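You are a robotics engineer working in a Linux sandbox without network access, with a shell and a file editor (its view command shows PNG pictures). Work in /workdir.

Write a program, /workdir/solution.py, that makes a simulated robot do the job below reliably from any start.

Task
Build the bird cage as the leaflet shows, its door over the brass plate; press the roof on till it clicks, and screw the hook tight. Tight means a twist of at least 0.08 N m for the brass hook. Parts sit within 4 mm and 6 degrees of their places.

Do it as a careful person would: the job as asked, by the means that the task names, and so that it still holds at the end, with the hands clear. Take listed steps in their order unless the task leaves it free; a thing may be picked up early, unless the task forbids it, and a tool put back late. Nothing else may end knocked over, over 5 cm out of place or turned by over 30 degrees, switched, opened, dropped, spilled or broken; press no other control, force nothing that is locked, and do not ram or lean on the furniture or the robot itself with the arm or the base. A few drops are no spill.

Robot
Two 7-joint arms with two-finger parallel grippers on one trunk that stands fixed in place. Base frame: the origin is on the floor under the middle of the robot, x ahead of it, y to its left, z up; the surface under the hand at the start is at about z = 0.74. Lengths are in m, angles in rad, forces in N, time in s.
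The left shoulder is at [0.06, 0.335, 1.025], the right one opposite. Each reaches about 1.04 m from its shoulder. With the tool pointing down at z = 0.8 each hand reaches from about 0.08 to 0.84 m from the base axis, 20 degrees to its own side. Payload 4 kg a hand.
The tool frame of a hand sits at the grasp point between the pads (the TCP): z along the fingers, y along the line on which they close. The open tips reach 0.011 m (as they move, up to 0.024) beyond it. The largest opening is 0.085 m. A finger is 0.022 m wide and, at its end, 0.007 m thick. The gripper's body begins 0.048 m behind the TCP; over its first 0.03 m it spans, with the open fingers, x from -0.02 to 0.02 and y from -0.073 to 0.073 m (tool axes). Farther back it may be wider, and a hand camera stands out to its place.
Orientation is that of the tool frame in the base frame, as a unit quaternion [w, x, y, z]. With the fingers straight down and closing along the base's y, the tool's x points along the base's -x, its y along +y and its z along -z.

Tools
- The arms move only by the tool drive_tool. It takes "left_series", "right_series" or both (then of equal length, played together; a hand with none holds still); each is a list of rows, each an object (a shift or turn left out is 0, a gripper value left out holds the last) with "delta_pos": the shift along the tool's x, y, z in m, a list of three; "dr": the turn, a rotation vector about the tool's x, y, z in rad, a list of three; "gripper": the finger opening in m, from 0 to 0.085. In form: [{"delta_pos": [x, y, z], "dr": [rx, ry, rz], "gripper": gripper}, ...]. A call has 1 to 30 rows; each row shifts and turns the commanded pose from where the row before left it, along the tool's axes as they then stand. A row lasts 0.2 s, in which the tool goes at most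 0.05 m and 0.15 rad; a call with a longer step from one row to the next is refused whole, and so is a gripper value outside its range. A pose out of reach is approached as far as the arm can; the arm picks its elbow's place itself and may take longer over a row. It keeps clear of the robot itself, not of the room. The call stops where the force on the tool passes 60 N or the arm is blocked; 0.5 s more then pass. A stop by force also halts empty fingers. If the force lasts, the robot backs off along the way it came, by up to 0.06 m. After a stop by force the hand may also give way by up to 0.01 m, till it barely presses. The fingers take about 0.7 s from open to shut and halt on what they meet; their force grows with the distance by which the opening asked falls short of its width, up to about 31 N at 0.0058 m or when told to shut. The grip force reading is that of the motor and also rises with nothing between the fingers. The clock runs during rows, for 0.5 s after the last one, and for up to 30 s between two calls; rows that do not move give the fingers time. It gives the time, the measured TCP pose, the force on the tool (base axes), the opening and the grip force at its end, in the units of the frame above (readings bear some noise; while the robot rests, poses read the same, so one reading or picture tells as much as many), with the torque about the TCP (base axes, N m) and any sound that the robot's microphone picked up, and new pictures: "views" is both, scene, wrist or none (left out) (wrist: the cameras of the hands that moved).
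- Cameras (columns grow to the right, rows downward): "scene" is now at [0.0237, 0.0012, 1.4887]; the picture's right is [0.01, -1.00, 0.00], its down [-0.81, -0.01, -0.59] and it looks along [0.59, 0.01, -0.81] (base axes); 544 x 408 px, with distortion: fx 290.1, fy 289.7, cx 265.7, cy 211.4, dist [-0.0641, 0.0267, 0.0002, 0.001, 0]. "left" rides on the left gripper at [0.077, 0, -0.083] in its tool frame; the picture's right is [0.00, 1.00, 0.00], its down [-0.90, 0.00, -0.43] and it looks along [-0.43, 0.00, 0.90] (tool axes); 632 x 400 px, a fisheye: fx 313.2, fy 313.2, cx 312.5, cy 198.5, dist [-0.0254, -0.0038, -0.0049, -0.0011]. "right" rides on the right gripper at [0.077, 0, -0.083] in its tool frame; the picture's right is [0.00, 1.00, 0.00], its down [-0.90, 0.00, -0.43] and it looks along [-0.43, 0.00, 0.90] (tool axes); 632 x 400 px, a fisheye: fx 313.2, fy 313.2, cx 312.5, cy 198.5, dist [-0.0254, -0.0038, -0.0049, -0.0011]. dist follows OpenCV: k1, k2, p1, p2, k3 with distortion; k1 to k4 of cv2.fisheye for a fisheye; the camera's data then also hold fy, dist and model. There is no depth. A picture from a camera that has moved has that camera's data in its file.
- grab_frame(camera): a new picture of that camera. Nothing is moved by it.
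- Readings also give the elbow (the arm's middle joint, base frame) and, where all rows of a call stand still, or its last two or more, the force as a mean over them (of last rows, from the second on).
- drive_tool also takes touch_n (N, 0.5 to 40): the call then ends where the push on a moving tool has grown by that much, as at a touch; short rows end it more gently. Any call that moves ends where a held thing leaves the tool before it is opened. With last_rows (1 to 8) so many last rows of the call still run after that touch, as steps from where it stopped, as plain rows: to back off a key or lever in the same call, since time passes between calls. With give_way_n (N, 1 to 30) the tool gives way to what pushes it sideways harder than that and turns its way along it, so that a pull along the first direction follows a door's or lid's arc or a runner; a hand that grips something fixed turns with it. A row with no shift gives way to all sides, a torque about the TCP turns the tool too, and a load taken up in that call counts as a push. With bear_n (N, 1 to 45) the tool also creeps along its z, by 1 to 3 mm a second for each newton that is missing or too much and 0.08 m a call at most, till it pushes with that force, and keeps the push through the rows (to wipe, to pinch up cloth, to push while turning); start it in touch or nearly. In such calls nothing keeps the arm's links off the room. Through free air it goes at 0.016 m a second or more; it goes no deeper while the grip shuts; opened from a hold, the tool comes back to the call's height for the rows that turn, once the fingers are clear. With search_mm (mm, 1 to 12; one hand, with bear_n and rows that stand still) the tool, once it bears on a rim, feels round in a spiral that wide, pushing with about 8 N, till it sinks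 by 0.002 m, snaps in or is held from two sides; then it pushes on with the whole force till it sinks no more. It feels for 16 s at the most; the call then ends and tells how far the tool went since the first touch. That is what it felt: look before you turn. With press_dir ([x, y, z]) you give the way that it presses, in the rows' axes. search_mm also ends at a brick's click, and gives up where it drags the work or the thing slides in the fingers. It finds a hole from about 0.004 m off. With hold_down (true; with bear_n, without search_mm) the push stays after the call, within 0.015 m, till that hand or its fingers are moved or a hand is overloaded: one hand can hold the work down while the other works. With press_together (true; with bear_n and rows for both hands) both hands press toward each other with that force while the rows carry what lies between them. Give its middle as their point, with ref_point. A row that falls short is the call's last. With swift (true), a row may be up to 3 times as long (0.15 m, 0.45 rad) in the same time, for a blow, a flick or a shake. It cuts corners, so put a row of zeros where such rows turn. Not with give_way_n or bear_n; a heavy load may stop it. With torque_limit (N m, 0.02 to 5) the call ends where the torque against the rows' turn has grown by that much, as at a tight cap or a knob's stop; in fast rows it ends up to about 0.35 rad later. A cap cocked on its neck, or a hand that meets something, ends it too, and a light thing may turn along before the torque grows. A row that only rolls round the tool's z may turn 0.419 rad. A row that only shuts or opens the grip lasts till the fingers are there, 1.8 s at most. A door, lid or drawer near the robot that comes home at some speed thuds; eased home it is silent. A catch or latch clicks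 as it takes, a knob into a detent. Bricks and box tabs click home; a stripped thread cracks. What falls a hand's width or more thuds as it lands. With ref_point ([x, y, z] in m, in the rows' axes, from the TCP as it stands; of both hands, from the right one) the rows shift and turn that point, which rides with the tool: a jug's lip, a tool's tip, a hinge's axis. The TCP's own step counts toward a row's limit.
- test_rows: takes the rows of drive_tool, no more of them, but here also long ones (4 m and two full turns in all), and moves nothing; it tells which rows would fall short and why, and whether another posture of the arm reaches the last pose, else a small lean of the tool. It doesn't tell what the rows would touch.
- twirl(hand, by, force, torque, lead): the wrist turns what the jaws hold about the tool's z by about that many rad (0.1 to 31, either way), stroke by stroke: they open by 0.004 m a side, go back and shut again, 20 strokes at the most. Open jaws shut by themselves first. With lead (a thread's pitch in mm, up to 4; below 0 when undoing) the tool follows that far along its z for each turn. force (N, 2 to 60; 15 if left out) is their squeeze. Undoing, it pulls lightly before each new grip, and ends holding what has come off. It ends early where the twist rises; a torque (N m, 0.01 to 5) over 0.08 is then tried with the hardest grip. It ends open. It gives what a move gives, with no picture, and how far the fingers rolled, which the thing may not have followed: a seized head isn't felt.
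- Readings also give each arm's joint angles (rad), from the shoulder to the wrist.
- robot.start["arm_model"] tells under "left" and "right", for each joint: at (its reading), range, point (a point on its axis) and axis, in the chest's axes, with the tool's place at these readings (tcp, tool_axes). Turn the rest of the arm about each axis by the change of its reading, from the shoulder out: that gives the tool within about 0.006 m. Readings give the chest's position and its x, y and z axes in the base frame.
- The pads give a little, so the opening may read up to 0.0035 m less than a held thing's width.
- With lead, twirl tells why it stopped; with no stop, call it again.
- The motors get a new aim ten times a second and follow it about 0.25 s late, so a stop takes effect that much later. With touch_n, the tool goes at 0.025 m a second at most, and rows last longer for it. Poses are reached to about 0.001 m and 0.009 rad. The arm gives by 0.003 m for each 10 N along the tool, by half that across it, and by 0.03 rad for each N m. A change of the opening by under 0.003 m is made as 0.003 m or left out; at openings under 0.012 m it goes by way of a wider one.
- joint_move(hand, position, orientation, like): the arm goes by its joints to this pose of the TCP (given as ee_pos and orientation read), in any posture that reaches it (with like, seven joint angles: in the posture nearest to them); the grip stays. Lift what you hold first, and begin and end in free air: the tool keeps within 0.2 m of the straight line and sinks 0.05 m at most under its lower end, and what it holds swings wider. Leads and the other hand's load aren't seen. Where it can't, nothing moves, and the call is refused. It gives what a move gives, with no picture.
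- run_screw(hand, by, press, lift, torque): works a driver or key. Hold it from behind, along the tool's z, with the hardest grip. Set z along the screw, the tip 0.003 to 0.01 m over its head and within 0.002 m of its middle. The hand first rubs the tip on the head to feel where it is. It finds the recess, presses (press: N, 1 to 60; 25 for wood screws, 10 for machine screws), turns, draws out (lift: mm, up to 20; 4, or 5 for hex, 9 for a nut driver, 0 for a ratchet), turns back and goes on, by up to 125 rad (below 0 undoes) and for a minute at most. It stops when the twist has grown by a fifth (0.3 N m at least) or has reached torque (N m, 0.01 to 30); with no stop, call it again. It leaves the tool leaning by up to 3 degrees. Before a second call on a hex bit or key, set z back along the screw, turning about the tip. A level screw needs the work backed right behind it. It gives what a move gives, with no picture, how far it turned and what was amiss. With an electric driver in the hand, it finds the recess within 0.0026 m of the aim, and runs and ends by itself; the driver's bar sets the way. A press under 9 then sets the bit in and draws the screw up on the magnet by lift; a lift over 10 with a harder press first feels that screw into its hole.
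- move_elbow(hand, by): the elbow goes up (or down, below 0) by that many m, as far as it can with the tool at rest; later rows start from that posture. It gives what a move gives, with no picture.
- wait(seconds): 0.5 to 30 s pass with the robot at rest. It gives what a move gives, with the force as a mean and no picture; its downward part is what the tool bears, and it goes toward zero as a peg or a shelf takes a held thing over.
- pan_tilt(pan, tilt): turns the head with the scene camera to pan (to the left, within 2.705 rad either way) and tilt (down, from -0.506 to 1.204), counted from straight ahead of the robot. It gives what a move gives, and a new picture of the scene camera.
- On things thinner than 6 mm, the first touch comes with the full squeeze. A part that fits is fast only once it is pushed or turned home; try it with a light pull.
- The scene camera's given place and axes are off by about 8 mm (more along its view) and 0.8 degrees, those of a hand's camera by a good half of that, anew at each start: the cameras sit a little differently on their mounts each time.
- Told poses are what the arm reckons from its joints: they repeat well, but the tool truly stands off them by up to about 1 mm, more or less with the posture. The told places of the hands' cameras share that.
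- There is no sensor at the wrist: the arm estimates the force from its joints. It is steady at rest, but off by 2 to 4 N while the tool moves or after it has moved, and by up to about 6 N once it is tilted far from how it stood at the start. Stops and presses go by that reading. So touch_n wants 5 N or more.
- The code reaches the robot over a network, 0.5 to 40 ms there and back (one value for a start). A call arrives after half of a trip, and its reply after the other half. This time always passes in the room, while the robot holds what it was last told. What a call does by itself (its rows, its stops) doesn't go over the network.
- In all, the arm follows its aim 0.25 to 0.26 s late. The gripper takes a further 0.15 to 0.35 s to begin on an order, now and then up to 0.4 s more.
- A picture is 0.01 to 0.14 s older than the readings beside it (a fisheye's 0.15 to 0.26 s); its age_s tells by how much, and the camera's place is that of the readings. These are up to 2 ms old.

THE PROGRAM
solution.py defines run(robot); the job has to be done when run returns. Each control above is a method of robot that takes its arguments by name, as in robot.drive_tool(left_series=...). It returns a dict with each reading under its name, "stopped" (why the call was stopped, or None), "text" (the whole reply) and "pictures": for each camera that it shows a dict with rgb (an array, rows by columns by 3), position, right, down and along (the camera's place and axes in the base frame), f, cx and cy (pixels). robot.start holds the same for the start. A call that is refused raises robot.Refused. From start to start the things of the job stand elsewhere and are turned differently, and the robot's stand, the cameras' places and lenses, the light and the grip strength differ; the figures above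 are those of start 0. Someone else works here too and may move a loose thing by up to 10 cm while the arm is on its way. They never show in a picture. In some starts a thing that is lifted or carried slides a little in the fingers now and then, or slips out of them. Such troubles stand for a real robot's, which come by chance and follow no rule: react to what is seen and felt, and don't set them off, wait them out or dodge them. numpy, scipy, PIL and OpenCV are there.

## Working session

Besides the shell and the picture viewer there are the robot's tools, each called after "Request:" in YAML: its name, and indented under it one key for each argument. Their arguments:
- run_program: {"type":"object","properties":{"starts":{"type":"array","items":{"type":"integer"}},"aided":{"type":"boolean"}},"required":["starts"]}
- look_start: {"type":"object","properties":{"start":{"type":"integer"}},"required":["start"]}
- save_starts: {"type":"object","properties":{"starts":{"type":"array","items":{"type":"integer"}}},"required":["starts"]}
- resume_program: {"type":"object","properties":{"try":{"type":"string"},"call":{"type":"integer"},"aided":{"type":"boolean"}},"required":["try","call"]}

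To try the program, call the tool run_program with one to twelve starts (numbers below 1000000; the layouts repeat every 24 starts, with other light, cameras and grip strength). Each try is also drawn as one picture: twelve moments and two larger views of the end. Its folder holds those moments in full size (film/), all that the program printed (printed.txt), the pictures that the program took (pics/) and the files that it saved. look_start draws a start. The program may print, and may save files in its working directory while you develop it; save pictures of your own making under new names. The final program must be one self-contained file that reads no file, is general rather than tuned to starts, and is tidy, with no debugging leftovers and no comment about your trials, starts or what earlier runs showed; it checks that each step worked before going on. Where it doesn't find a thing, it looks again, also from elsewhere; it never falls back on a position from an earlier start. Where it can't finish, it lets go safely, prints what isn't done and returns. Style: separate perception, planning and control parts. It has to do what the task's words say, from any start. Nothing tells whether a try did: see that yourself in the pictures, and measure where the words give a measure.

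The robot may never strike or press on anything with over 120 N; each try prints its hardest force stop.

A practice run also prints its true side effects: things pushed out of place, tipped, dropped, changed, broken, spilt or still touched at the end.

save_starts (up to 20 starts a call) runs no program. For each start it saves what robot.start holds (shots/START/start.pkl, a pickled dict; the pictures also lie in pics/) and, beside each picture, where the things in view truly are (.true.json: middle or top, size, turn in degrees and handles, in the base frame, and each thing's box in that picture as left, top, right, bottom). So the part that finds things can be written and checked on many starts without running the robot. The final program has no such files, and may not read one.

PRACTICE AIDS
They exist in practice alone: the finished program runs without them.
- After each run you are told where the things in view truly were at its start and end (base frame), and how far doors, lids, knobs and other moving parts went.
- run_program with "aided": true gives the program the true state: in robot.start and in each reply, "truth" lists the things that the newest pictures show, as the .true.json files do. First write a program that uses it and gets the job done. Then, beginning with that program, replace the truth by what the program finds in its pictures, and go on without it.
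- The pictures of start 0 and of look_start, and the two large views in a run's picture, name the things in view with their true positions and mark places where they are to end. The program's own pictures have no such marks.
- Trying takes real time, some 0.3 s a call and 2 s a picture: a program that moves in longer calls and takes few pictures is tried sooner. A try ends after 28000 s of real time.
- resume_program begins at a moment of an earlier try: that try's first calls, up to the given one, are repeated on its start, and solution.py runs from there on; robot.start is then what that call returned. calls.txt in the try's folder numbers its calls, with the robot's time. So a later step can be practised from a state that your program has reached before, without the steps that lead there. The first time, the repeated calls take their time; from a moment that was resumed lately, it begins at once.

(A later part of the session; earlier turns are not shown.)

```bash
cd /workdir; cat src/50_plans.py src/60_arm.py
```

```text
# ======================================================================================
# Planning: grips, transfers, views and the way of the rack
# ======================================================================================

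CARRY_Z = TABLE_Z + PIN_TOP + 16 * MM   # a carried part's underside passes this high
UNSEAT = 0.05                           # a part is free of its holder this far up
BACK_OFF = 0.04                         # the last stretch to a grip runs along the fingers

# width: of the part between the pads; opening: of the fingers on their way to it;
# poses: tool poses in the part's frame, each with its cost; turns: yaws at which the part looks the same.
Grips = namedtuple("Grips", "width opening poses turns")
Transfer = namedtuple("Transfer", "cost grip start_turn goal_turn long_way joints")
# How the left camera looks at a place; the right one's is mirrored. With a sweep, it waits and
# first looks that many degrees further round, and swings over for a second look.
View = namedtuple("View", "azimuth elevation distance sweep", defaults=[0])


def pinch(x, y, z, width, yaw=0, lean=0, camera=1):
    """A tool pose from above with the middle of its fingertips at (x, y, z).

    It closes across the direction yaw; lean tips the wrist toward that direction,
    and camera tells whether the camera rides on that side (1) or on the other (-1).
    """
    return (shift(x * MM, y * MM, z * MM) @ turn("z", yaw) @ turn("y", lean) @ turn("z", 90 - 90 * camera)
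            @ turn("x", 180) @ shift(z=-fingertip(width)))


def dip(lean):
    """How far a leaning fingertip's corner lies under its middle, in mm."""
    return 11 * abs(math.sin(lean * DEG))


def rail_grip(x, lean, camera):
    """A tool pose that holds a grille's top rail flat between the pads."""
    return pinch(x, 0, 142, 0.006, 0, lean, camera) @ shift(z=0.017)


PAN_GRIPS = Grips(0.003, 0.03, [(pinch(x, -68.5, 11, 0.003, 0, 0, camera), (x / 40) ** 2)
                                for x in (-20, 0, 20) for camera in (1, -1)], QUARTERS)
GRILLE_GRIPS = Grips(0.006, 0.03, [(rail_grip(x, lean, camera), (x / 25) ** 2 + (lean / 30) ** 2)
                                   for x in (-30, -15, 0, 15, 30) for lean in range(-50, 51, 5)
                                   for camera in (1, -1) if camera * lean < 25], (0,))
CUP_GRIPS = Grips(0.037, 0.06, [(pinch(-5 * math.sin(lean * DEG), 0, 13.5 + dip(lean), 0.037, 0, lean, -1),
                                 (lean / 40) ** 2) for lean in (35, 45, 55)], range(0, 360, 10))
PERCH_GRIPS = Grips(0.012, 0.035, [(pinch(x, 0, dip(lean) - 10, 0.012, 0, lean, camera),
                                    (x / 25) ** 2 + (lean / 20) ** 2)
                                   for x in (-30, -15, 0, 15, 30) for lean in (-15, 0, 15)
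                                   for camera in (1, -1)], (0, 180))
DOOR_GRIPS = Grips(0.014, 0.032, [(pinch(0, -4 - 11 * math.cos(lean * DEG), 55, 0.014, -90, lean, camera),
                                   ((lean - 25) / 15) ** 2 + 6 * (camera < 0))
                                  for lean in range(10, 41, 5) for camera in (1, -1)], (0,))
ROOF_GRIPS = Grips(0.0275, 0.06, [(pinch(0, 0, 38, 0.0275, yaw, lean, camera) @ shift(z=-dip(lean) * MM),
                                  (lean / 10) ** 2)
                                 for yaw in (0, 45) for lean in (0, 10, 20) for camera in (1, -1)], QUARTERS)
HOOK_GRIPS = Grips(0.026, 0.04, [(pinch(0, 0, 3, 0.026), 0)], (0, 180))


class Clutter:
    """The things that a hand has to keep clear of."""

    def __init__(self, things):
        self.points = np.vstack([apply(thing.pose, thing.shape.cloud) for thing in things])

    def clearance(self, shape, poses, limit=0.03):
        return min(shape.distance(apply(inverse(pose), self.points), limit) for pose in poses)

    def crowding(self, poses, opening):
        """A cost that grows as a hand at these poses comes near to anything."""
        room = self.clearance(hand_shape(opening), poses, 0.012)
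        return ((0.012 - room) / 0.003) ** 2 if room > 1.5 * MM else np.inf


def at_height(pose, z):
    return raised(pose, z - pose[2, 3])


def carry_height(shape, goal):
    return max(CARRY_Z - shape.low[2], goal[2, 3] + 0.022)


def way_out(side, part_pose, grip, height):
    """Tool poses from a grip up to the carrying height: straight up first, then drawn in if need be."""
    low = part_pose @ grip
    high = at_height(part_pose, height) @ grip
    return [low, raised(low, min(UNSEAT, high[2, 3] - low[2, 3])), drawn_in(side, high)]


def way_in(goal, grip, height):
    return [at_height(goal, height) @ grip, goal @ grip]


def stop_cost(side, clutter, way, opening):
    """How hard a way to or from a grip is on the arm, and how near to things it takes the hand."""
    low = min(way, key=lambda pose: pose[2, 3])
    strain = posture(side, way + [low @ shift(z=-BACK_OFF)]).strain
    if strain > TOO_HARD:
        return np.inf
    return strain + clutter.crowding([raised(low, z) for z in (0.008, 0.04, 0.08, 0.12)], opening)


def plan_transfer(side, part, goal, grips, things):
    """The easiest grip and way to take a part to its goal, or None."""
    clutter = Clutter([thing for thing in things if thing is not part])
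    origin, height = levelled(part.pose), carry_height(part.shape, goal)
    options = []
    for grip, cost in grips.poses:
        ends = [(stop_cost(side, clutter, way_in(goal @ turn("z", yaw), grip, height), grips.width + 0.008), yaw)
                for yaw in grips.turns]
        if min(ends)[0] < TOO_HARD:
            starts = [(stop_cost(side, clutter, way_out(side, origin @ turn("z", yaw), grip, height),
                                 grips.opening), yaw) for yaw in grips.turns]
            options += [Transfer(cost + a + b, grip, turn("z", first), turn("z", last), False, None)
                        for a, first in starts for b, last in ends if a + b < TOO_HARD]
    plans = []
    for option in sorted(options, key=lambda option: option.cost)[:60]:
        low, free, high = way_out(side, origin @ option.start_turn, option.grip, height)
        over, end = way_in(goal @ option.goal_turn, option.grip, height)
        rise = [pose @ inverse(option.grip) for pose in line_path(free, high, 0.03)]
        if np.linalg.norm(high[:2, 3] - low[:2, 3]) > MM and clutter.clearance(part.shape, rise) < 6 * MM:
            continue
        for long_way in (False, True)[:1 + (gap(high, over)[1] > 60)]:
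            way = [lofted(side, low), low, free, high] + line_path(high, over, 0.08, 15, long_way) + [end]
            strain, joints, _ = posture(side, way)
            if strain < TOO_HARD:
                plans.append(option._replace(cost=option.cost + strain + len(way) / 20,
                                             long_way=long_way, joints=joints))
    return min(plans, key=lambda plan: plan.cost, default=None)


def grille_seat(frame, facing):
    """Where a grille stands whose y axis points into the cage, facing that many degrees from its back."""
    return frame @ turn("z", facing - 90) @ shift(0, -GROOVE, SILL)


def drag_stops(start, heading, distance, yaw):
    """The rack's poses as it is turned on the spot, drawn straight and turned again.

    Its handle is the front grille, which would slide in its slot if pushed sideways.
    """
    turned = upright(*start[:3, 3], heading)
    drawn = turned @ shift(y=-distance)
    return [start, turned, drawn, upright(*drawn[:3, 3], yaw)]


def plan_handle_grip(side, stops, handle):
    """The best grip on the handle for taking the rack through its stops, and the joints to begin with."""
    places = [pose @ handle for a, b in zip(stops, stops[1:]) for pose in [a] + line_path(a, b, 0.03, 10)]
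    options = []
    for lean, camera in itertools.product((-20, 0, 20), (1, -1)):
        grip = rail_grip(0, lean, camera)
        way = [place @ grip for place in places]
        strain, joints, _ = posture(side, [lofted(side, way[0])] + way + [lofted(side, way[-1])])
        options.append((strain + (lean / 20) ** 2, grip, joints))
    cost, grip, joints = min(options, key=lambda option: option[0])
    return (grip, joints) if cost < TOO_HARD else None


def plan_drag(side, rack, front, things, price):
    """The rack's stops on a free way to the place that price likes best, or None.

    things are those that do not ride on the rack; price gives a cost for each of many rack poses.
    """
    yaws = yaw_of(rack.pose) + np.arange(-60, 61, 5)
    distances = np.arange(-18, 19) * 0.01
    drawn = np.array([[drag_stops(rack.pose, yaw, distance, yaw)[2] for distance in distances] for yaw in yaws])
    ends = np.tile(np.array([turn("z", yaw) for yaw in yaws]), (len(yaws), len(distances), 1, 1, 1))
    ends[..., 3] = drawn[:, :, None, :, 3]
    points = np.unique(np.round(Clutter(things).points[:, :2] / 0.008), axis=0) * 0.008
    points = points[np.linalg.norm(points - rack.pose[:2, 3], axis=1) < 0.35]
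    room = np.array([abs((points - row[..., None, :2, 3]) @ row[..., :2, :2] - (0, 0.005)).max(-1).min(-1, initial=1)
                     for row in ends])
    mid_yaw, mid_distance = len(yaws) // 2, len(distances) // 2
    free = room >= min(0.117, room[mid_yaw, mid_distance, mid_yaw] - MM)
    free &= (abs(ends[..., 1, 3]) < 0.42) & (ends[..., 0, 3] > 0.56) & (ends[..., 0, 3] < 0.83)
    i, j, k = np.indices(free.shape)
    costs = price(ends) + (abs(i - mid_yaw) + abs(j - mid_distance) + abs(k - i)) / 2

    def between(a, b):
        return slice(min(a, b), max(a, b) + 1)

    tried = 0
    for i, j, k in sorted(np.argwhere(free & (costs < 2 * TOO_HARD)).tolist(), key=lambda index: costs[tuple(index)]):
        if (free[mid_yaw, mid_distance, between(mid_yaw, i)].all() and free[i, between(mid_distance, j), i].all()
                and free[i, j, between(i, k)].all()):
            stops = drag_stops(rack.pose, yaws[i], distances[j], yaws[k])
            if plan_handle_grip(side, stops, inverse(rack.pose) @ levelled(front.pose)):
                return stops
            tried += 1
            if tried == 200:
                break
    return None


def reach_price(side, rack, seats, things):
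    """Prices rack poses by how hard they make it to take grilles to their seats."""
    clutter = Clutter(things)

    def price(ends):
        total = 0
        for part, seat in seats.items():
            height = carry_height(part.shape, seat)
            lift = UNSEAT if part.shape is BACK_GRILLE else height - part.pose[2, 3]
            easiest = np.full(ends.shape[:-2], np.inf)
            for grip, cost in GRILLE_GRIPS.poses:
                cost += stop_cost(side, clutter, way_in(seat, grip, height), GRILLE_GRIPS.opening)
                if cost < TOO_HARD:
                    wrists = ends @ np.r_[wrist_of(inverse(rack.pose) @ raised(part.pose, lift) @ grip), 1]
                    span = np.linalg.norm(wrists[..., :3] - shoulder(side), axis=-1)
                    easiest = np.minimum(easiest, cost + (np.maximum(span - 0.69, 0) / 0.008) ** 2)
            total = total + np.where(easiest < 18, easiest, np.inf)
        return total
    return price


def home_price(home):
    """Prices rack poses by how far they are from home."""
    def price(ends):
        distance = np.linalg.norm(ends[..., :2, 3] - home[:2, 3], axis=-1)
        degrees = np.arccos(np.clip(ends[..., :2, 0] @ home[:2, 0], -1, 1)) / DEG
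        return (distance / 0.006) ** 2 + (degrees / 4) ** 2
    return price


def body(side, pose, elbow):
    """Balls that cover an arm: their middles and radii."""
    joints = [shoulder(side), elbow, wrist_of(pose), apply(pose, (0, 0, -0.06))]
    middles = np.vstack([np.linspace(a, b, 8) for a, b in zip(joints, joints[1:])]
                        + [apply(pose, [(0.075, 0, -0.12), (0, 0.035, -0.01), (0, -0.035, -0.01)])])
    return middles, np.r_[np.full(24, 0.058), 0.05, 0.035, 0.035]


def room_between(a, b):
    return (np.linalg.norm(a[0][:, None] - b[0], axis=2) - a[1][:, None] - b[1]).min()


def plan_views(side, target, wish, things, passing, hovering):
    """Where a hand's camera sees target as nearly as it can from the wished view.

    It waits clear of the other arm's passing bodies, and sweeps clear of the hovering one.
    Yields the way there, the arc of the sweep and the joints to begin with, the best first.
    """
    clutter, options = Clutter(things), []
    for across, up, back, roll, share in itertools.product(range(-45, 46, 15), (-15, 0, 15), (0, 0.04, 0.08),
                                                           range(0, 360, 45), (1, 0.6, 0) if wish.sweep else (1,)):
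        sweep = wish.sweep * share
        azimuths = SIGN[side] * (wish.azimuth + across + np.linspace(sweep, 0, math.ceil(abs(sweep) / 15) + 1))
        arc = [viewpoint(target, azimuth, wish.elevation + up, wish.distance + back, roll) for azimuth in azimuths]
        standoff = shift(*unit((arc[0] @ MOUNT)[:3, 3] - target) * 0.06) @ arc[0]
        way = [lofted(side, standoff), standoff]
        strain, joints, elbows = posture(side, way + arc)
        cost = strain + (across / 12) ** 2 + (up / 15) ** 2 + back / 0.03 + (roll % 180 > 0) + 12 * (1 - share) ** 2
        if cost < TOO_HARD:
            options.append((cost, way, arc, joints, elbows[len(way):]))
    for _, way, arc, joints, elbows in sorted(options, key=lambda option: option[0]):
        own = [body(side, pose, elbow) for pose, elbow in zip(arc, elbows)]
        rooms = [room_between(own[0], other) for other in passing] + [room_between(one, hovering) for one in own]
        if min(rooms) > 0.025 and min(middles[:, 2].min() for middles, _ in own) > 0.8:
            if clutter.clearance(hand_shape(0.085), way + arc) > 0.025:
                yield way, arc, joints


# ======================================================================================
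# Control: the arms
# ======================================================================================

class Trouble(Exception):
    """Something did not go as planned."""


class Rig:
    """The robot, its newest readings and a count of the clicks heard."""

    def __init__(self, robot):
        self.robot = robot
        self.readings = dict(robot.start)
        self.clicks = 0

    def call(self, control, **arguments):
        try:
            reply = getattr(self.robot, control)(**arguments)
        except self.robot.Refused as refusal:
            raise Trouble(f"the robot refused {control}: {refusal}") from refusal
        self.readings.update(reply)
        self.clicks += bool(re.search(r"heard:.*(snap|click)", reply["text"]))
        return reply


class Arm:
    """One arm and its load, whose pose it keeps up to date."""
    WIDE = 0.085

    def __init__(self, rig, side):
        self.rig, self.side = rig, side
        self.camera = Camera(side)
        self.aim = self.pose        # the pose last commanded
        self.lag = np.eye(4)        # from the pose reached to the pose commanded, on average
        self.way_back = None        # the pose through which it leaves a tight spot
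        self.load = None
        self.hold = None            # the load's pose in the tool frame
        self.load_width = None

    def reading(self, name):
        return np.array(self.rig.readings[f"{self.side}_{name}"])

    @property
    def pose(self):
        pose = shift(*self.reading("ee_pos"))
        pose[:3, :3] = Rotation.from_quat(np.roll(self.reading("orientation"), -1)).as_matrix()
        return pose

    @property
    def opening(self):
        return float(self.reading("gripper_width"))

    @property
    def push(self):
        """The force with which the tool bears down."""
        return self.reading("contact_force")[2]

    @property
    def hand(self):
        return Thing("hand", hand_shape(round(self.opening, 3)), self.pose)

    def carry(self, load):
        """Notes that the fingers hold this thing, as it is now thought to stand."""
        self.load, self.hold, self.load_width = load, inverse(self.pose) @ load.pose, self.opening

    def command(self, control, **arguments):
        reply = self.rig.call(control, **arguments)
        if "out of reach" in reply["text"]:
            reply["stopped"] = reply["stopped"] or "out of reach"
        if reply["stopped"]:
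            self.aim = self.pose
        if self.load:
            self.load.pose = self.pose @ self.hold
            if "left the tool" in reply["text"] or self.opening < self.load_width / 2:
                lost, self.load = self.load, None
                raise Trouble(f"the {lost.name} slipped out of the fingers")
        return reply

    def play(self, rows, **options):
        return self.command("drive_tool", **{f"{self.side}_series": rows}, **options)["stopped"]

    def follow(self, path, opening=None, **options):
        """Drives through the poses, one to a row. Returns why it stopped, or None."""
        for first in range(0, len(path), 30):
            rows = []
            for pose in path[first:first + 30]:
                step = untwist(inverse(self.aim) @ pose)
                step = np.r_[step[:3].round(4), step[3:].round(3)]      # as finely as the robot takes them
                self.aim = self.aim @ twist(step)
                rows.append({"delta_pos": step[:3].tolist(), "dr": step[3:].tolist()})
            if opening is not None:
                rows[0]["gripper"] = float(opening)
            stopped = self.play(rows, **options)
            if stopped:
                return stopped
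        return None

    def move(self, goal, step=0.04, angle=7.0, **options):
        return self.follow(line_path(self.aim, goal, step, angle), **options)

    def bring(self, place, step, angle=7.0, long_way=False, **options):
        """Moves the load to this place. Returns why it stopped, or None.

        Each move misses its aim a little by chance, so only the average miss is made up for.
        The arm ignores changes of under a millimetre, so the way ends in a short stroke from above.
        """
        self.lag = blend(self.lag, inverse(self.pose) @ self.aim, 0.2)
        goal = place @ inverse(self.hold) @ self.lag
        way = line_path(self.aim, raised(goal, 3 * MM), step, angle, long_way)
        return self.follow(way + line_path(way[-1], goal, 0.0016), **options)

    def sink(self, z, step, force):
        """Lowers the load to this height. Returns whether it touched something first."""
        top = self.aim
        touched = bool(self.move(raised(top, z - self.load.pose[2, 3]), step, touch_n=force))
        if touched:
            self.aim = at_height(top, self.pose[2, 3])
        return touched

    def feel(self, force, width):
        """Bears down and feels round for the load to sink in, then eases off."""
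        down = (-UP @ self.aim[:3, :3]).tolist()
        self.play([{}] * 5, bear_n=force, search_mm=width, press_dir=down)
        self.play([{}] * 4, bear_n=1, press_dir=down)
        self.aim = self.pose

    def travel(self, goal, joints=None):
        """Goes by the joints, so that it arrives in a chosen posture."""
        joints = posture(self.side, goal).joints if joints is None else joints
        if joints is None:
            raise Trouble(f"the {self.side} arm cannot reach its next pose")
        quaternion = np.roll(Rotation.from_matrix(goal[:3, :3]).as_quat(), 1)
        stopped = self.command("joint_move", hand=self.side, position=goal[:3, 3].tolist(),
                               orientation=quaternion.tolist(), like=joints.tolist())["stopped"]
        self.aim, self.lag = self.pose if stopped else goal, np.eye(4)
        if gap(self.pose, goal)[0] > 10 * MM:
            raise Trouble(f"the {self.side} arm was stopped on its way: {stopped}")

    def grip(self, opening):
        self.load = None
        self.play([{"gripper": float(opening)}])
        return self.opening

    def twirl(self, by, torque, lead):
        """Screws on what is between the jaws. Returns how far it turned, and whether the torque was reached."""
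        reply = self.command("twirl", hand=self.side, by=by, force=15, torque=torque, lead=lead)
        self.aim = self.pose
        return abs(float(reply["fingers rolled"])), "rose to the torque" in (reply["stopped"] or "")

    def look(self):
        self.command("wait", seconds=0.5)
        reply = self.rig.call("grab_frame", camera=self.side)
        return Picture(reply["pictures"][self.side], self.camera, self.opening)

    def look_along(self, arc):
        """Takes a picture at each end of an arc of poses, and comes back to its first one."""
        pictures = [self.look() for _ in arc[:1]]
        if len(arc) > 1:
            self.follow(path_through(arc))
            pictures.append(self.look())
            self.follow(path_through(arc[::-1]))
        return pictures
```

```bash
cd /workdir; cat src/70_crew.py src/75_handling.py
```

```text
# ======================================================================================
# Control: both arms at the table
# ======================================================================================

# Rounds of places (x, y on the hand's own side, camera's elevation and distance) from which the table is searched.
OVERVIEWS = [[(0.52, 0.28, 85, 0.40), (0.70, 0.25, 78, 0.44)],
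             [(0.52, 0.13, 85, 0.42), (0.58, 0.38, 88, 0.42)],
             [(0.46, 0.22, 90, 0.38), (0.64, 0.16, 75, 0.42)]]
# Azimuth, elevation and roll of the views of the frame on which the left camera is calibrated.
FRAME_VIEWS = [(-10, 55, 180), (-75, 55, 135), (-35, 65, 0)]
# How a hand looks at the place where something fell.
SEARCH_VIEWS = [View(0, 85, 0.33), View(-60, 55, 0.3), View(0, 45, 0.3), View(60, 55, 0.3)]


class Crew:
    """The two arms and what they have seen."""

    def __init__(self, robot):
        self.rig = Rig(robot)
        self.arms = {side: Arm(self.rig, side) for side in SIGN}
        self.scene = Scene()

    def other(self, arm):
        return self.arms["left" if arm.side == "right" else "right"]

    def arm_for(self, thing):
        return self.arms["left" if thing.pose[1, 3] > self.scene.frame.pose[1, 3] else "right"]

    def clear_hands(self):
        """Lifts both hands and brings in one that stands over or beyond the railing."""
        for arm in self.arms.values():
            if abs(arm.aim[1, 3]) > 0.45:
                arm.move(at_height(shift(x=0.25 - arm.aim[0, 3]) @ arm.aim, 1.2))
                if arm.aim[2, 3] < 1.17 or arm.move(shift(y=0.36 * SIGN[arm.side] - arm.aim[1, 3]) @ arm.aim):
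                    raise Trouble(f"the {arm.side} hand cannot pass over the railing")
            elif arm.aim[2, 3] < 1.08:
                arm.move(at_height(arm.aim, 1.08))

    def rise(self, arm):
        """Takes an empty hand out of a tight spot and above all that stands on the table."""
        if arm.way_back is not None:
            arm.move(arm.way_back, 0.015)
            arm.way_back = None
        top = max(thing.pose[2, 3] + thing.shape.high[2] for thing in self.scene.scenery())
        height = np.clip(top + 0.09, TRAVEL_Z, TRAVEL_Z + 0.09)
        if arm.aim[2, 3] < TRAVEL_Z - 5 * MM:
            arm.move(lofted(arm.side, arm.aim))
        if arm.aim[2, 3] < height - 0.02:
            arm.move(drawn_in(arm.side, at_height(arm.aim, height)))

    def park(self, *arms):
        for arm in arms or sorted(self.arms.values(), key=lambda arm: arm.way_back is None):
            rest = shift(0.33, 0.38 * SIGN[arm.side], 1.14) @ turn("x", 180)
            if gap(arm.aim, rest)[0] > 0.01:
                self.rise(arm)
                arm.travel(rest)

    def take_view(self, arm, target, wish, loads, passing, hovering):
        """Brings a hand's camera to look at target. Returns the arc that it can look from; it may be empty."""
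        self.rise(arm)
        views = plan_views(arm.side, target, wish, self.scene.things + loads, passing, hovering)
        for way, arc, joints in itertools.islice(views, 8):
            try:
                arm.travel(way[0], joints)
            except Trouble:
                continue
            arm.way_back = way[1]
            arm.follow(path_through(way + arc[:1]), opening=Arm.WIDE)
            return arc
        return []

    def tour(self, views):
        """Takes pictures with each hand in turn; views gives the poses for a side's sign."""
        pictures = []
        self.park()
        for arm in self.arms.values():
            arm.grip(Arm.WIDE)
            for view in views(SIGN[arm.side]):
                arm.travel(lofted(arm.side, view))
                pictures.append(arm.look())
            self.park(arm)
        return pictures

    def overviews(self):
        """Yields pictures of the table, each time with more of them."""
        pictures = []
        for spots in OVERVIEWS:
            pictures += self.tour(lambda sign: [viewpoint((x, sign * y, TABLE_Z + 0.02), 0, elevation, distance)
                                                for x, y, elevation, distance in spots])
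            yield pictures

    def survey(self):
        """Finds the frame, calibrates the hand cameras on it and finds all else."""
        scene = self.scene
        for pictures in self.overviews():
            scene.calibrate_on_pads(pictures)
            if not scene.find(scene.frame, pictures):
                continue
            middle = scene.frame.pose[:3, 3] + (0, 0, 0.08)
            views = self.tour(lambda sign: [viewpoint(middle, sign * azimuth, elevation, 0.36, sign * roll)
                                            for azimuth, elevation, roll in FRAME_VIEWS])
            scene.face_plate(pictures + views)
            if not scene.calibrate_on_frame(views):
                raise Trouble("the cameras could not be calibrated on the frame")
            if scene.take_stock(pictures):
                self.look_around(scene.things)
            return
        raise Trouble("the cage frame is not found")

    def look_around(self, wanted):
        """Finds everything anew, looking from more places till the wanted things are seen."""
        for pictures in self.overviews():
            missing = [thing.name for thing in self.scene.take_stock(pictures) if thing in wanted]
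            if not missing:
                return
        raise Trouble("not found: " + ", ".join(missing))

    def look_about(self, spot):
        """Pictures of a spot from all sides that the hands can reach."""
        pictures = []
        self.park()
        for arm in self.arms.values():
            other = self.other(arm)
            parked = body(other.side, other.pose, other.reading("elbow"))
            for wish in SEARCH_VIEWS:
                if self.take_view(arm, spot, wish, [], [], parked):
                    pictures.append(arm.look())
            self.park(arm)
        return pictures

    def locate(self, arm, thing, play):
        if not self.scene.relocate(thing, [arm.look()], play):
            raise Trouble(f"the {thing.name} is not where it was")

    def grasp(self, arm, part, grips, grip, joints):
        """Closes the fingers on a part, looking at it twice on the way."""
        def tool():
            return levelled(part.pose) @ grip

        self.park(self.other(arm))
        self.rise(arm)
        arm.travel(lofted(arm.side, tool()), joints)
        arm.grip(grips.opening)
        self.locate(arm, part, ROUGH)
        arm.move(raised(tool() @ shift(z=-BACK_OFF), 0.01))
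        self.locate(arm, part, FINE)
        arm.way_back = tool() @ shift(z=-BACK_OFF)
        if arm.move(arm.way_back) or arm.move(tool(), 0.005, touch_n=9):
            raise Trouble(f"the hand met something on its way to the {part.name}")
        if abs(arm.grip(0) - grips.width) > min(2.5 * MM, grips.width / 2):
            arm.grip(grips.opening)
            raise Trouble(f"the fingers did not close on the {part.name}")
        part.pose = levelled(part.pose)
        arm.way_back = None
        arm.carry(part)

    @staticmethod
    def let_go(arm, opening):
        arm.grip(opening)
        arm.move(arm.aim @ shift(z=-BACK_OFF), 0.01)


# ======================================================================================
# Control: one part's way into the cage
# ======================================================================================

# seat: gives the part's goal; entry: how far above it the part first meets what receives it;
# receivers: the parts that it goes into, with their play; slip: its play in the fingers (tool axes);
# view: from where the other hand watches;
# standoff: how far beside its seat, along the seat's y, it comes down to its entry.
Step = namedtuple("Step", "part grips seat entry receivers slip view standoff", defaults=[0.0])


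class Handling:
    """Takes one part to its seat with one hand, while the other one watches."""
    SEATED = 4 * MM     # a part that stops higher than this over its seat has not gone in
    OFFSETS = [upright(x * MM, y * MM, 0, yaw) for x, y, yaw in (
        (0, 0, 0), (0, 0, 0), (0, 0.6, 0), (0, -0.6, 0), (1.2, 0, 0), (-1.2, 0, 0),
        (0, 1.2, 0), (0, -1.2, 0), (0, 0, 0.4), (0, 0, -0.4), (0, 1.8, 0), (0, -1.8, 0))]

    def __init__(self, crew, step):
        self.crew, self.scene, self.step, self.part = crew, crew.scene, step, step.part
        nearer = crew.arm_for(step.part)
        for self.arm in (nearer, crew.other(nearer)):
            self.plan = plan_transfer(self.arm.side, step.part, step.seat(), step.grips, self.scene.things)
            if self.plan:
                break
        else:
            raise Trouble(f"there is no way to take the {step.part.name} to its place")
        self.helper = crew.other(self.arm)
        self.lookout = []   # the helper's arc of views
        self.height = carry_height(step.part.shape, step.seat())
        self.trail = []     # the part's poses on its way out of its holder
        self.anchors = {thing: inverse(self.scene.frame.pose) @ thing.pose for thing in step.receivers}

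    def goal(self, above=0.0, beside=0.0):
        return raised(self.step.seat() @ shift(y=beside) @ self.plan.goal_turn, above)

    @property
    def over_goal(self):
        return at_height(self.goal(beside=self.step.standoff), self.height)

    @property
    def above_seat(self):
        return self.part.pose[2, 3] - self.goal()[2, 3]

    def run(self):
        self.crew.grasp(self.arm, self.part, self.step.grips, self.plan.start_turn @ self.plan.grip, self.plan.joints)
        holder, origin = self.scene.company(self.part)[0], self.part.pose
        self.scene.put_in(self.part, self.part)
        try:
            self.lift()
            self.carry_over()
            self.insert()
        except Trouble:
            self.scene.put_in(self.part, holder)
            if self.arm.load:
                self.put_back()
            self.part.pose = origin
            raise
        self.scene.put_in(self.part, self.scene.frame)
        self.finish()

    def lift(self):
        self.part.pose = self.part.pose @ self.plan.start_turn
        self.arm.carry(self.part)
        low, free, high = way_out(self.arm.side, self.part.pose, self.plan.grip, self.height)
        self.trail = [pose @ inverse(self.plan.grip) for pose in (low, free, high)]
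        if self.arm.follow(line_path(low, free, 0.01) + line_path(free, high, 0.025)):
            raise Trouble(f"the {self.part.name} could not be lifted")
        self.sight(against_cage=False)

    def watch(self, hover, passing=()):
        """Brings the other hand's camera up to the seat, clear of the working arm and its load at these poses."""
        stops = [*passing, hover]
        elbows = posture(self.arm.side, stops).elbow
        if elbows is None:
            elbows = [self.arm.reading("elbow")] * len(stops)
        bodies = [body(self.arm.side, pose, elbow) for pose, elbow in zip(stops, elbows)]
        loads = [Thing("load", self.part.shape, pose @ self.arm.hold) for pose in stops if self.arm.load]
        target = self.goal(self.step.entry + 0.02)[:3, 3]
        self.lookout = self.crew.take_view(self.helper, target, self.step.view, loads, bodies, bodies[-1])

    def carry_over(self):
        arm, grip = self.arm, self.plan.grip
        way = line_path(arm.aim, self.over_goal @ grip, 0.03, 6, self.plan.long_way)
        self.watch(self.goal(self.step.entry) @ grip, way[len(way) // 2::3] + [way[-1], self.goal() @ grip])
        if arm.bring(self.over_goal, 0.03, 6, self.plan.long_way):
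            raise Trouble(f"the {self.part.name} could not be carried to the cage")
        self.align(lambda: self.over_goal, 3 * MM)
        if arm.sink(self.goal(self.step.entry + 0.016)[2, 3], 0.005, 9):
            raise Trouble(f"the {self.part.name} met something on its way down")

    def sight(self, against_cage=True):
        """Finds how the part sits in the fingers and, over the cage, how it stands to that."""
        pictures, hands = [self.arm.look()] + self.helper.look_along(self.lookout), [self.arm.hand]
        if against_cage and not self.scene.refit_cage(pictures, hands):
            raise Trouble("the cage is not where it was")
        for thing, place in self.anchors.items():
            thing.pose = self.scene.frame.pose @ place
        if not self.scene.sight(self.part, self.arm.pose, self.step.slip, pictures, hands,
                                self.step.receivers if against_cage else None):
            raise Trouble(f"the {self.part.name} is not seen in the hand")
        self.arm.carry(self.part)

    def align(self, place, tolerance):
        """Looks and moves the part to place(), till none of its corners has had far to go."""
        corners = np.array([self.part.shape.low, self.part.shape.high])
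        for _ in range(3):
            self.sight()
            misses = np.linalg.norm(apply(self.part.pose, corners) - apply(place(), corners), axis=1)
            self.arm.bring(place(), 0.003, 1.0, touch_n=9)
            if misses.max() < tolerance:
                return

    def insert(self):
        hover = self.step.entry + 0.005
        for offset in self.OFFSETS:
            self.align(lambda: self.goal(hover) @ offset, 3 * MM)
            if self.lower(self.goal()[2, 3], self.step.entry):
                return
            self.arm.move(raised(self.arm.aim, max(hover - self.above_seat, 3 * MM)), 0.005)
        raise Trouble(f"the {self.part.name} does not go in")

    def enter(self, z):
        """Lowers the part gently into its opening. Returns whether it went in without a touch."""
        return not self.arm.sink(z, 0.0015, 6)

    def lower(self, floor, entry):
        """Lowers the part through an opening that is entry above floor. Returns whether it came down."""
        if self.enter(floor + max(entry - 0.008, -0.002)):
            if self.part.pose[2, 3] < floor + 0.01 or not self.arm.sink(floor + 0.005, 0.005, 10):
                self.arm.sink(floor - 0.003, 0.0015, 6)
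        return self.part.pose[2, 3] < floor + self.SEATED

    def put_back(self):
        """Takes the part back to where it stood, and lets go of it there."""
        arm, (low, free, high) = self.arm, self.trail
        if np.linalg.norm((self.part.pose - low)[:2, 3]) > 0.01:
            arm.move(raised(arm.aim, max(high[2, 3] - self.part.pose[2, 3], 0)), 0.01)
            arm.bring(high, 0.03, 6, self.plan.long_way and gap(self.part.pose, high)[1] > 60)
        arm.bring(free, 0.025)
        self.lower(low[2, 3], free[2, 3] - low[2, 3])
        self.crew.let_go(arm, self.step.grips.width + 0.008)

    def finish(self):
        self.crew.let_go(self.arm, self.step.grips.width + 0.008)
        self.check(self.part, self.goal)

    def check(self, thing, place):
        """Looks whether a thing that has been let go stands at place()."""
        pictures, hands = [self.arm.look()] + self.helper.look_along(self.lookout[:1]), [self.arm.hand]
        self.scene.refit_cage(pictures, hands)
        if not self.scene.sight(thing, thing.pose, spread(2, 2, 2, 1.5, 1.5, 1.5), pictures, hands, {}):
            raise Trouble(f"the {thing.name} is not seen in its place")
        distance, degrees = gap(thing.pose, place())
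        if distance > 4 * MM or degrees > 6:
            raise Trouble(f"the {thing.name} is {distance / MM:.0f} mm and {degrees:.0f} degrees off its place")


class PegHandling(Handling):
    """Also feels for the opening when a round part lands on its rim."""
    PRESS = 4

    def enter(self, z):
        if not super().enter(z) and self.above_seat > 1.2 * MM:
            self.arm.feel(self.PRESS, 3)
        return True


class RoofHandling(Handling):
    """Also presses the roof on till it clicks."""
    SEATED = 6 * MM
    HARDEST_PRESS = 48

    def finish(self):
        arm, clicks = self.arm, self.crew.rig.clicks
        touch, idle = arm.aim, arm.push
        for _ in range(16):
            stopped = arm.move(raised(arm.aim, -1.5 * MM))
            if stopped or self.crew.rig.clicks > clicks or arm.push - idle > self.HARDEST_PRESS:
                break
        arm.move(at_height(arm.aim, min(touch[2, 3], arm.pose[2, 3])), 0.003)
        super().finish()
        if self.crew.rig.clicks == clicks:
            raise Trouble("the roof did not click")


class HookHandling(PegHandling):
    """Also screws the hook down from the top of the thread, which is its seat."""
    SEATED = 2.7 * MM
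    PRESS = 8
    TORQUE = 0.18

    def finish(self):
        arm = self.arm
        arm.grip(self.step.grips.opening)
        arm.move(levelled(self.part.pose) @ self.plan.grip, 0.002, 1.0)
        self.crew.park(self.helper)
        tight = False
        for _ in range(10):
            turned, stopped = arm.twirl(15, self.TORQUE, THREAD_PITCH / MM)
            tight = stopped and turned < 1
            if tight or arm.opening < self.step.grips.width:
                break
        self.crew.let_go(arm, Arm.WIDE)
        self.watch(arm.aim)
        self.part.shape, self.part.pose = COLLAR, self.goal(-THREAD)
        self.check(self.part, lambda: self.goal(-THREAD))
        if not tight:
            raise Trouble("the hook did not come tight")
```

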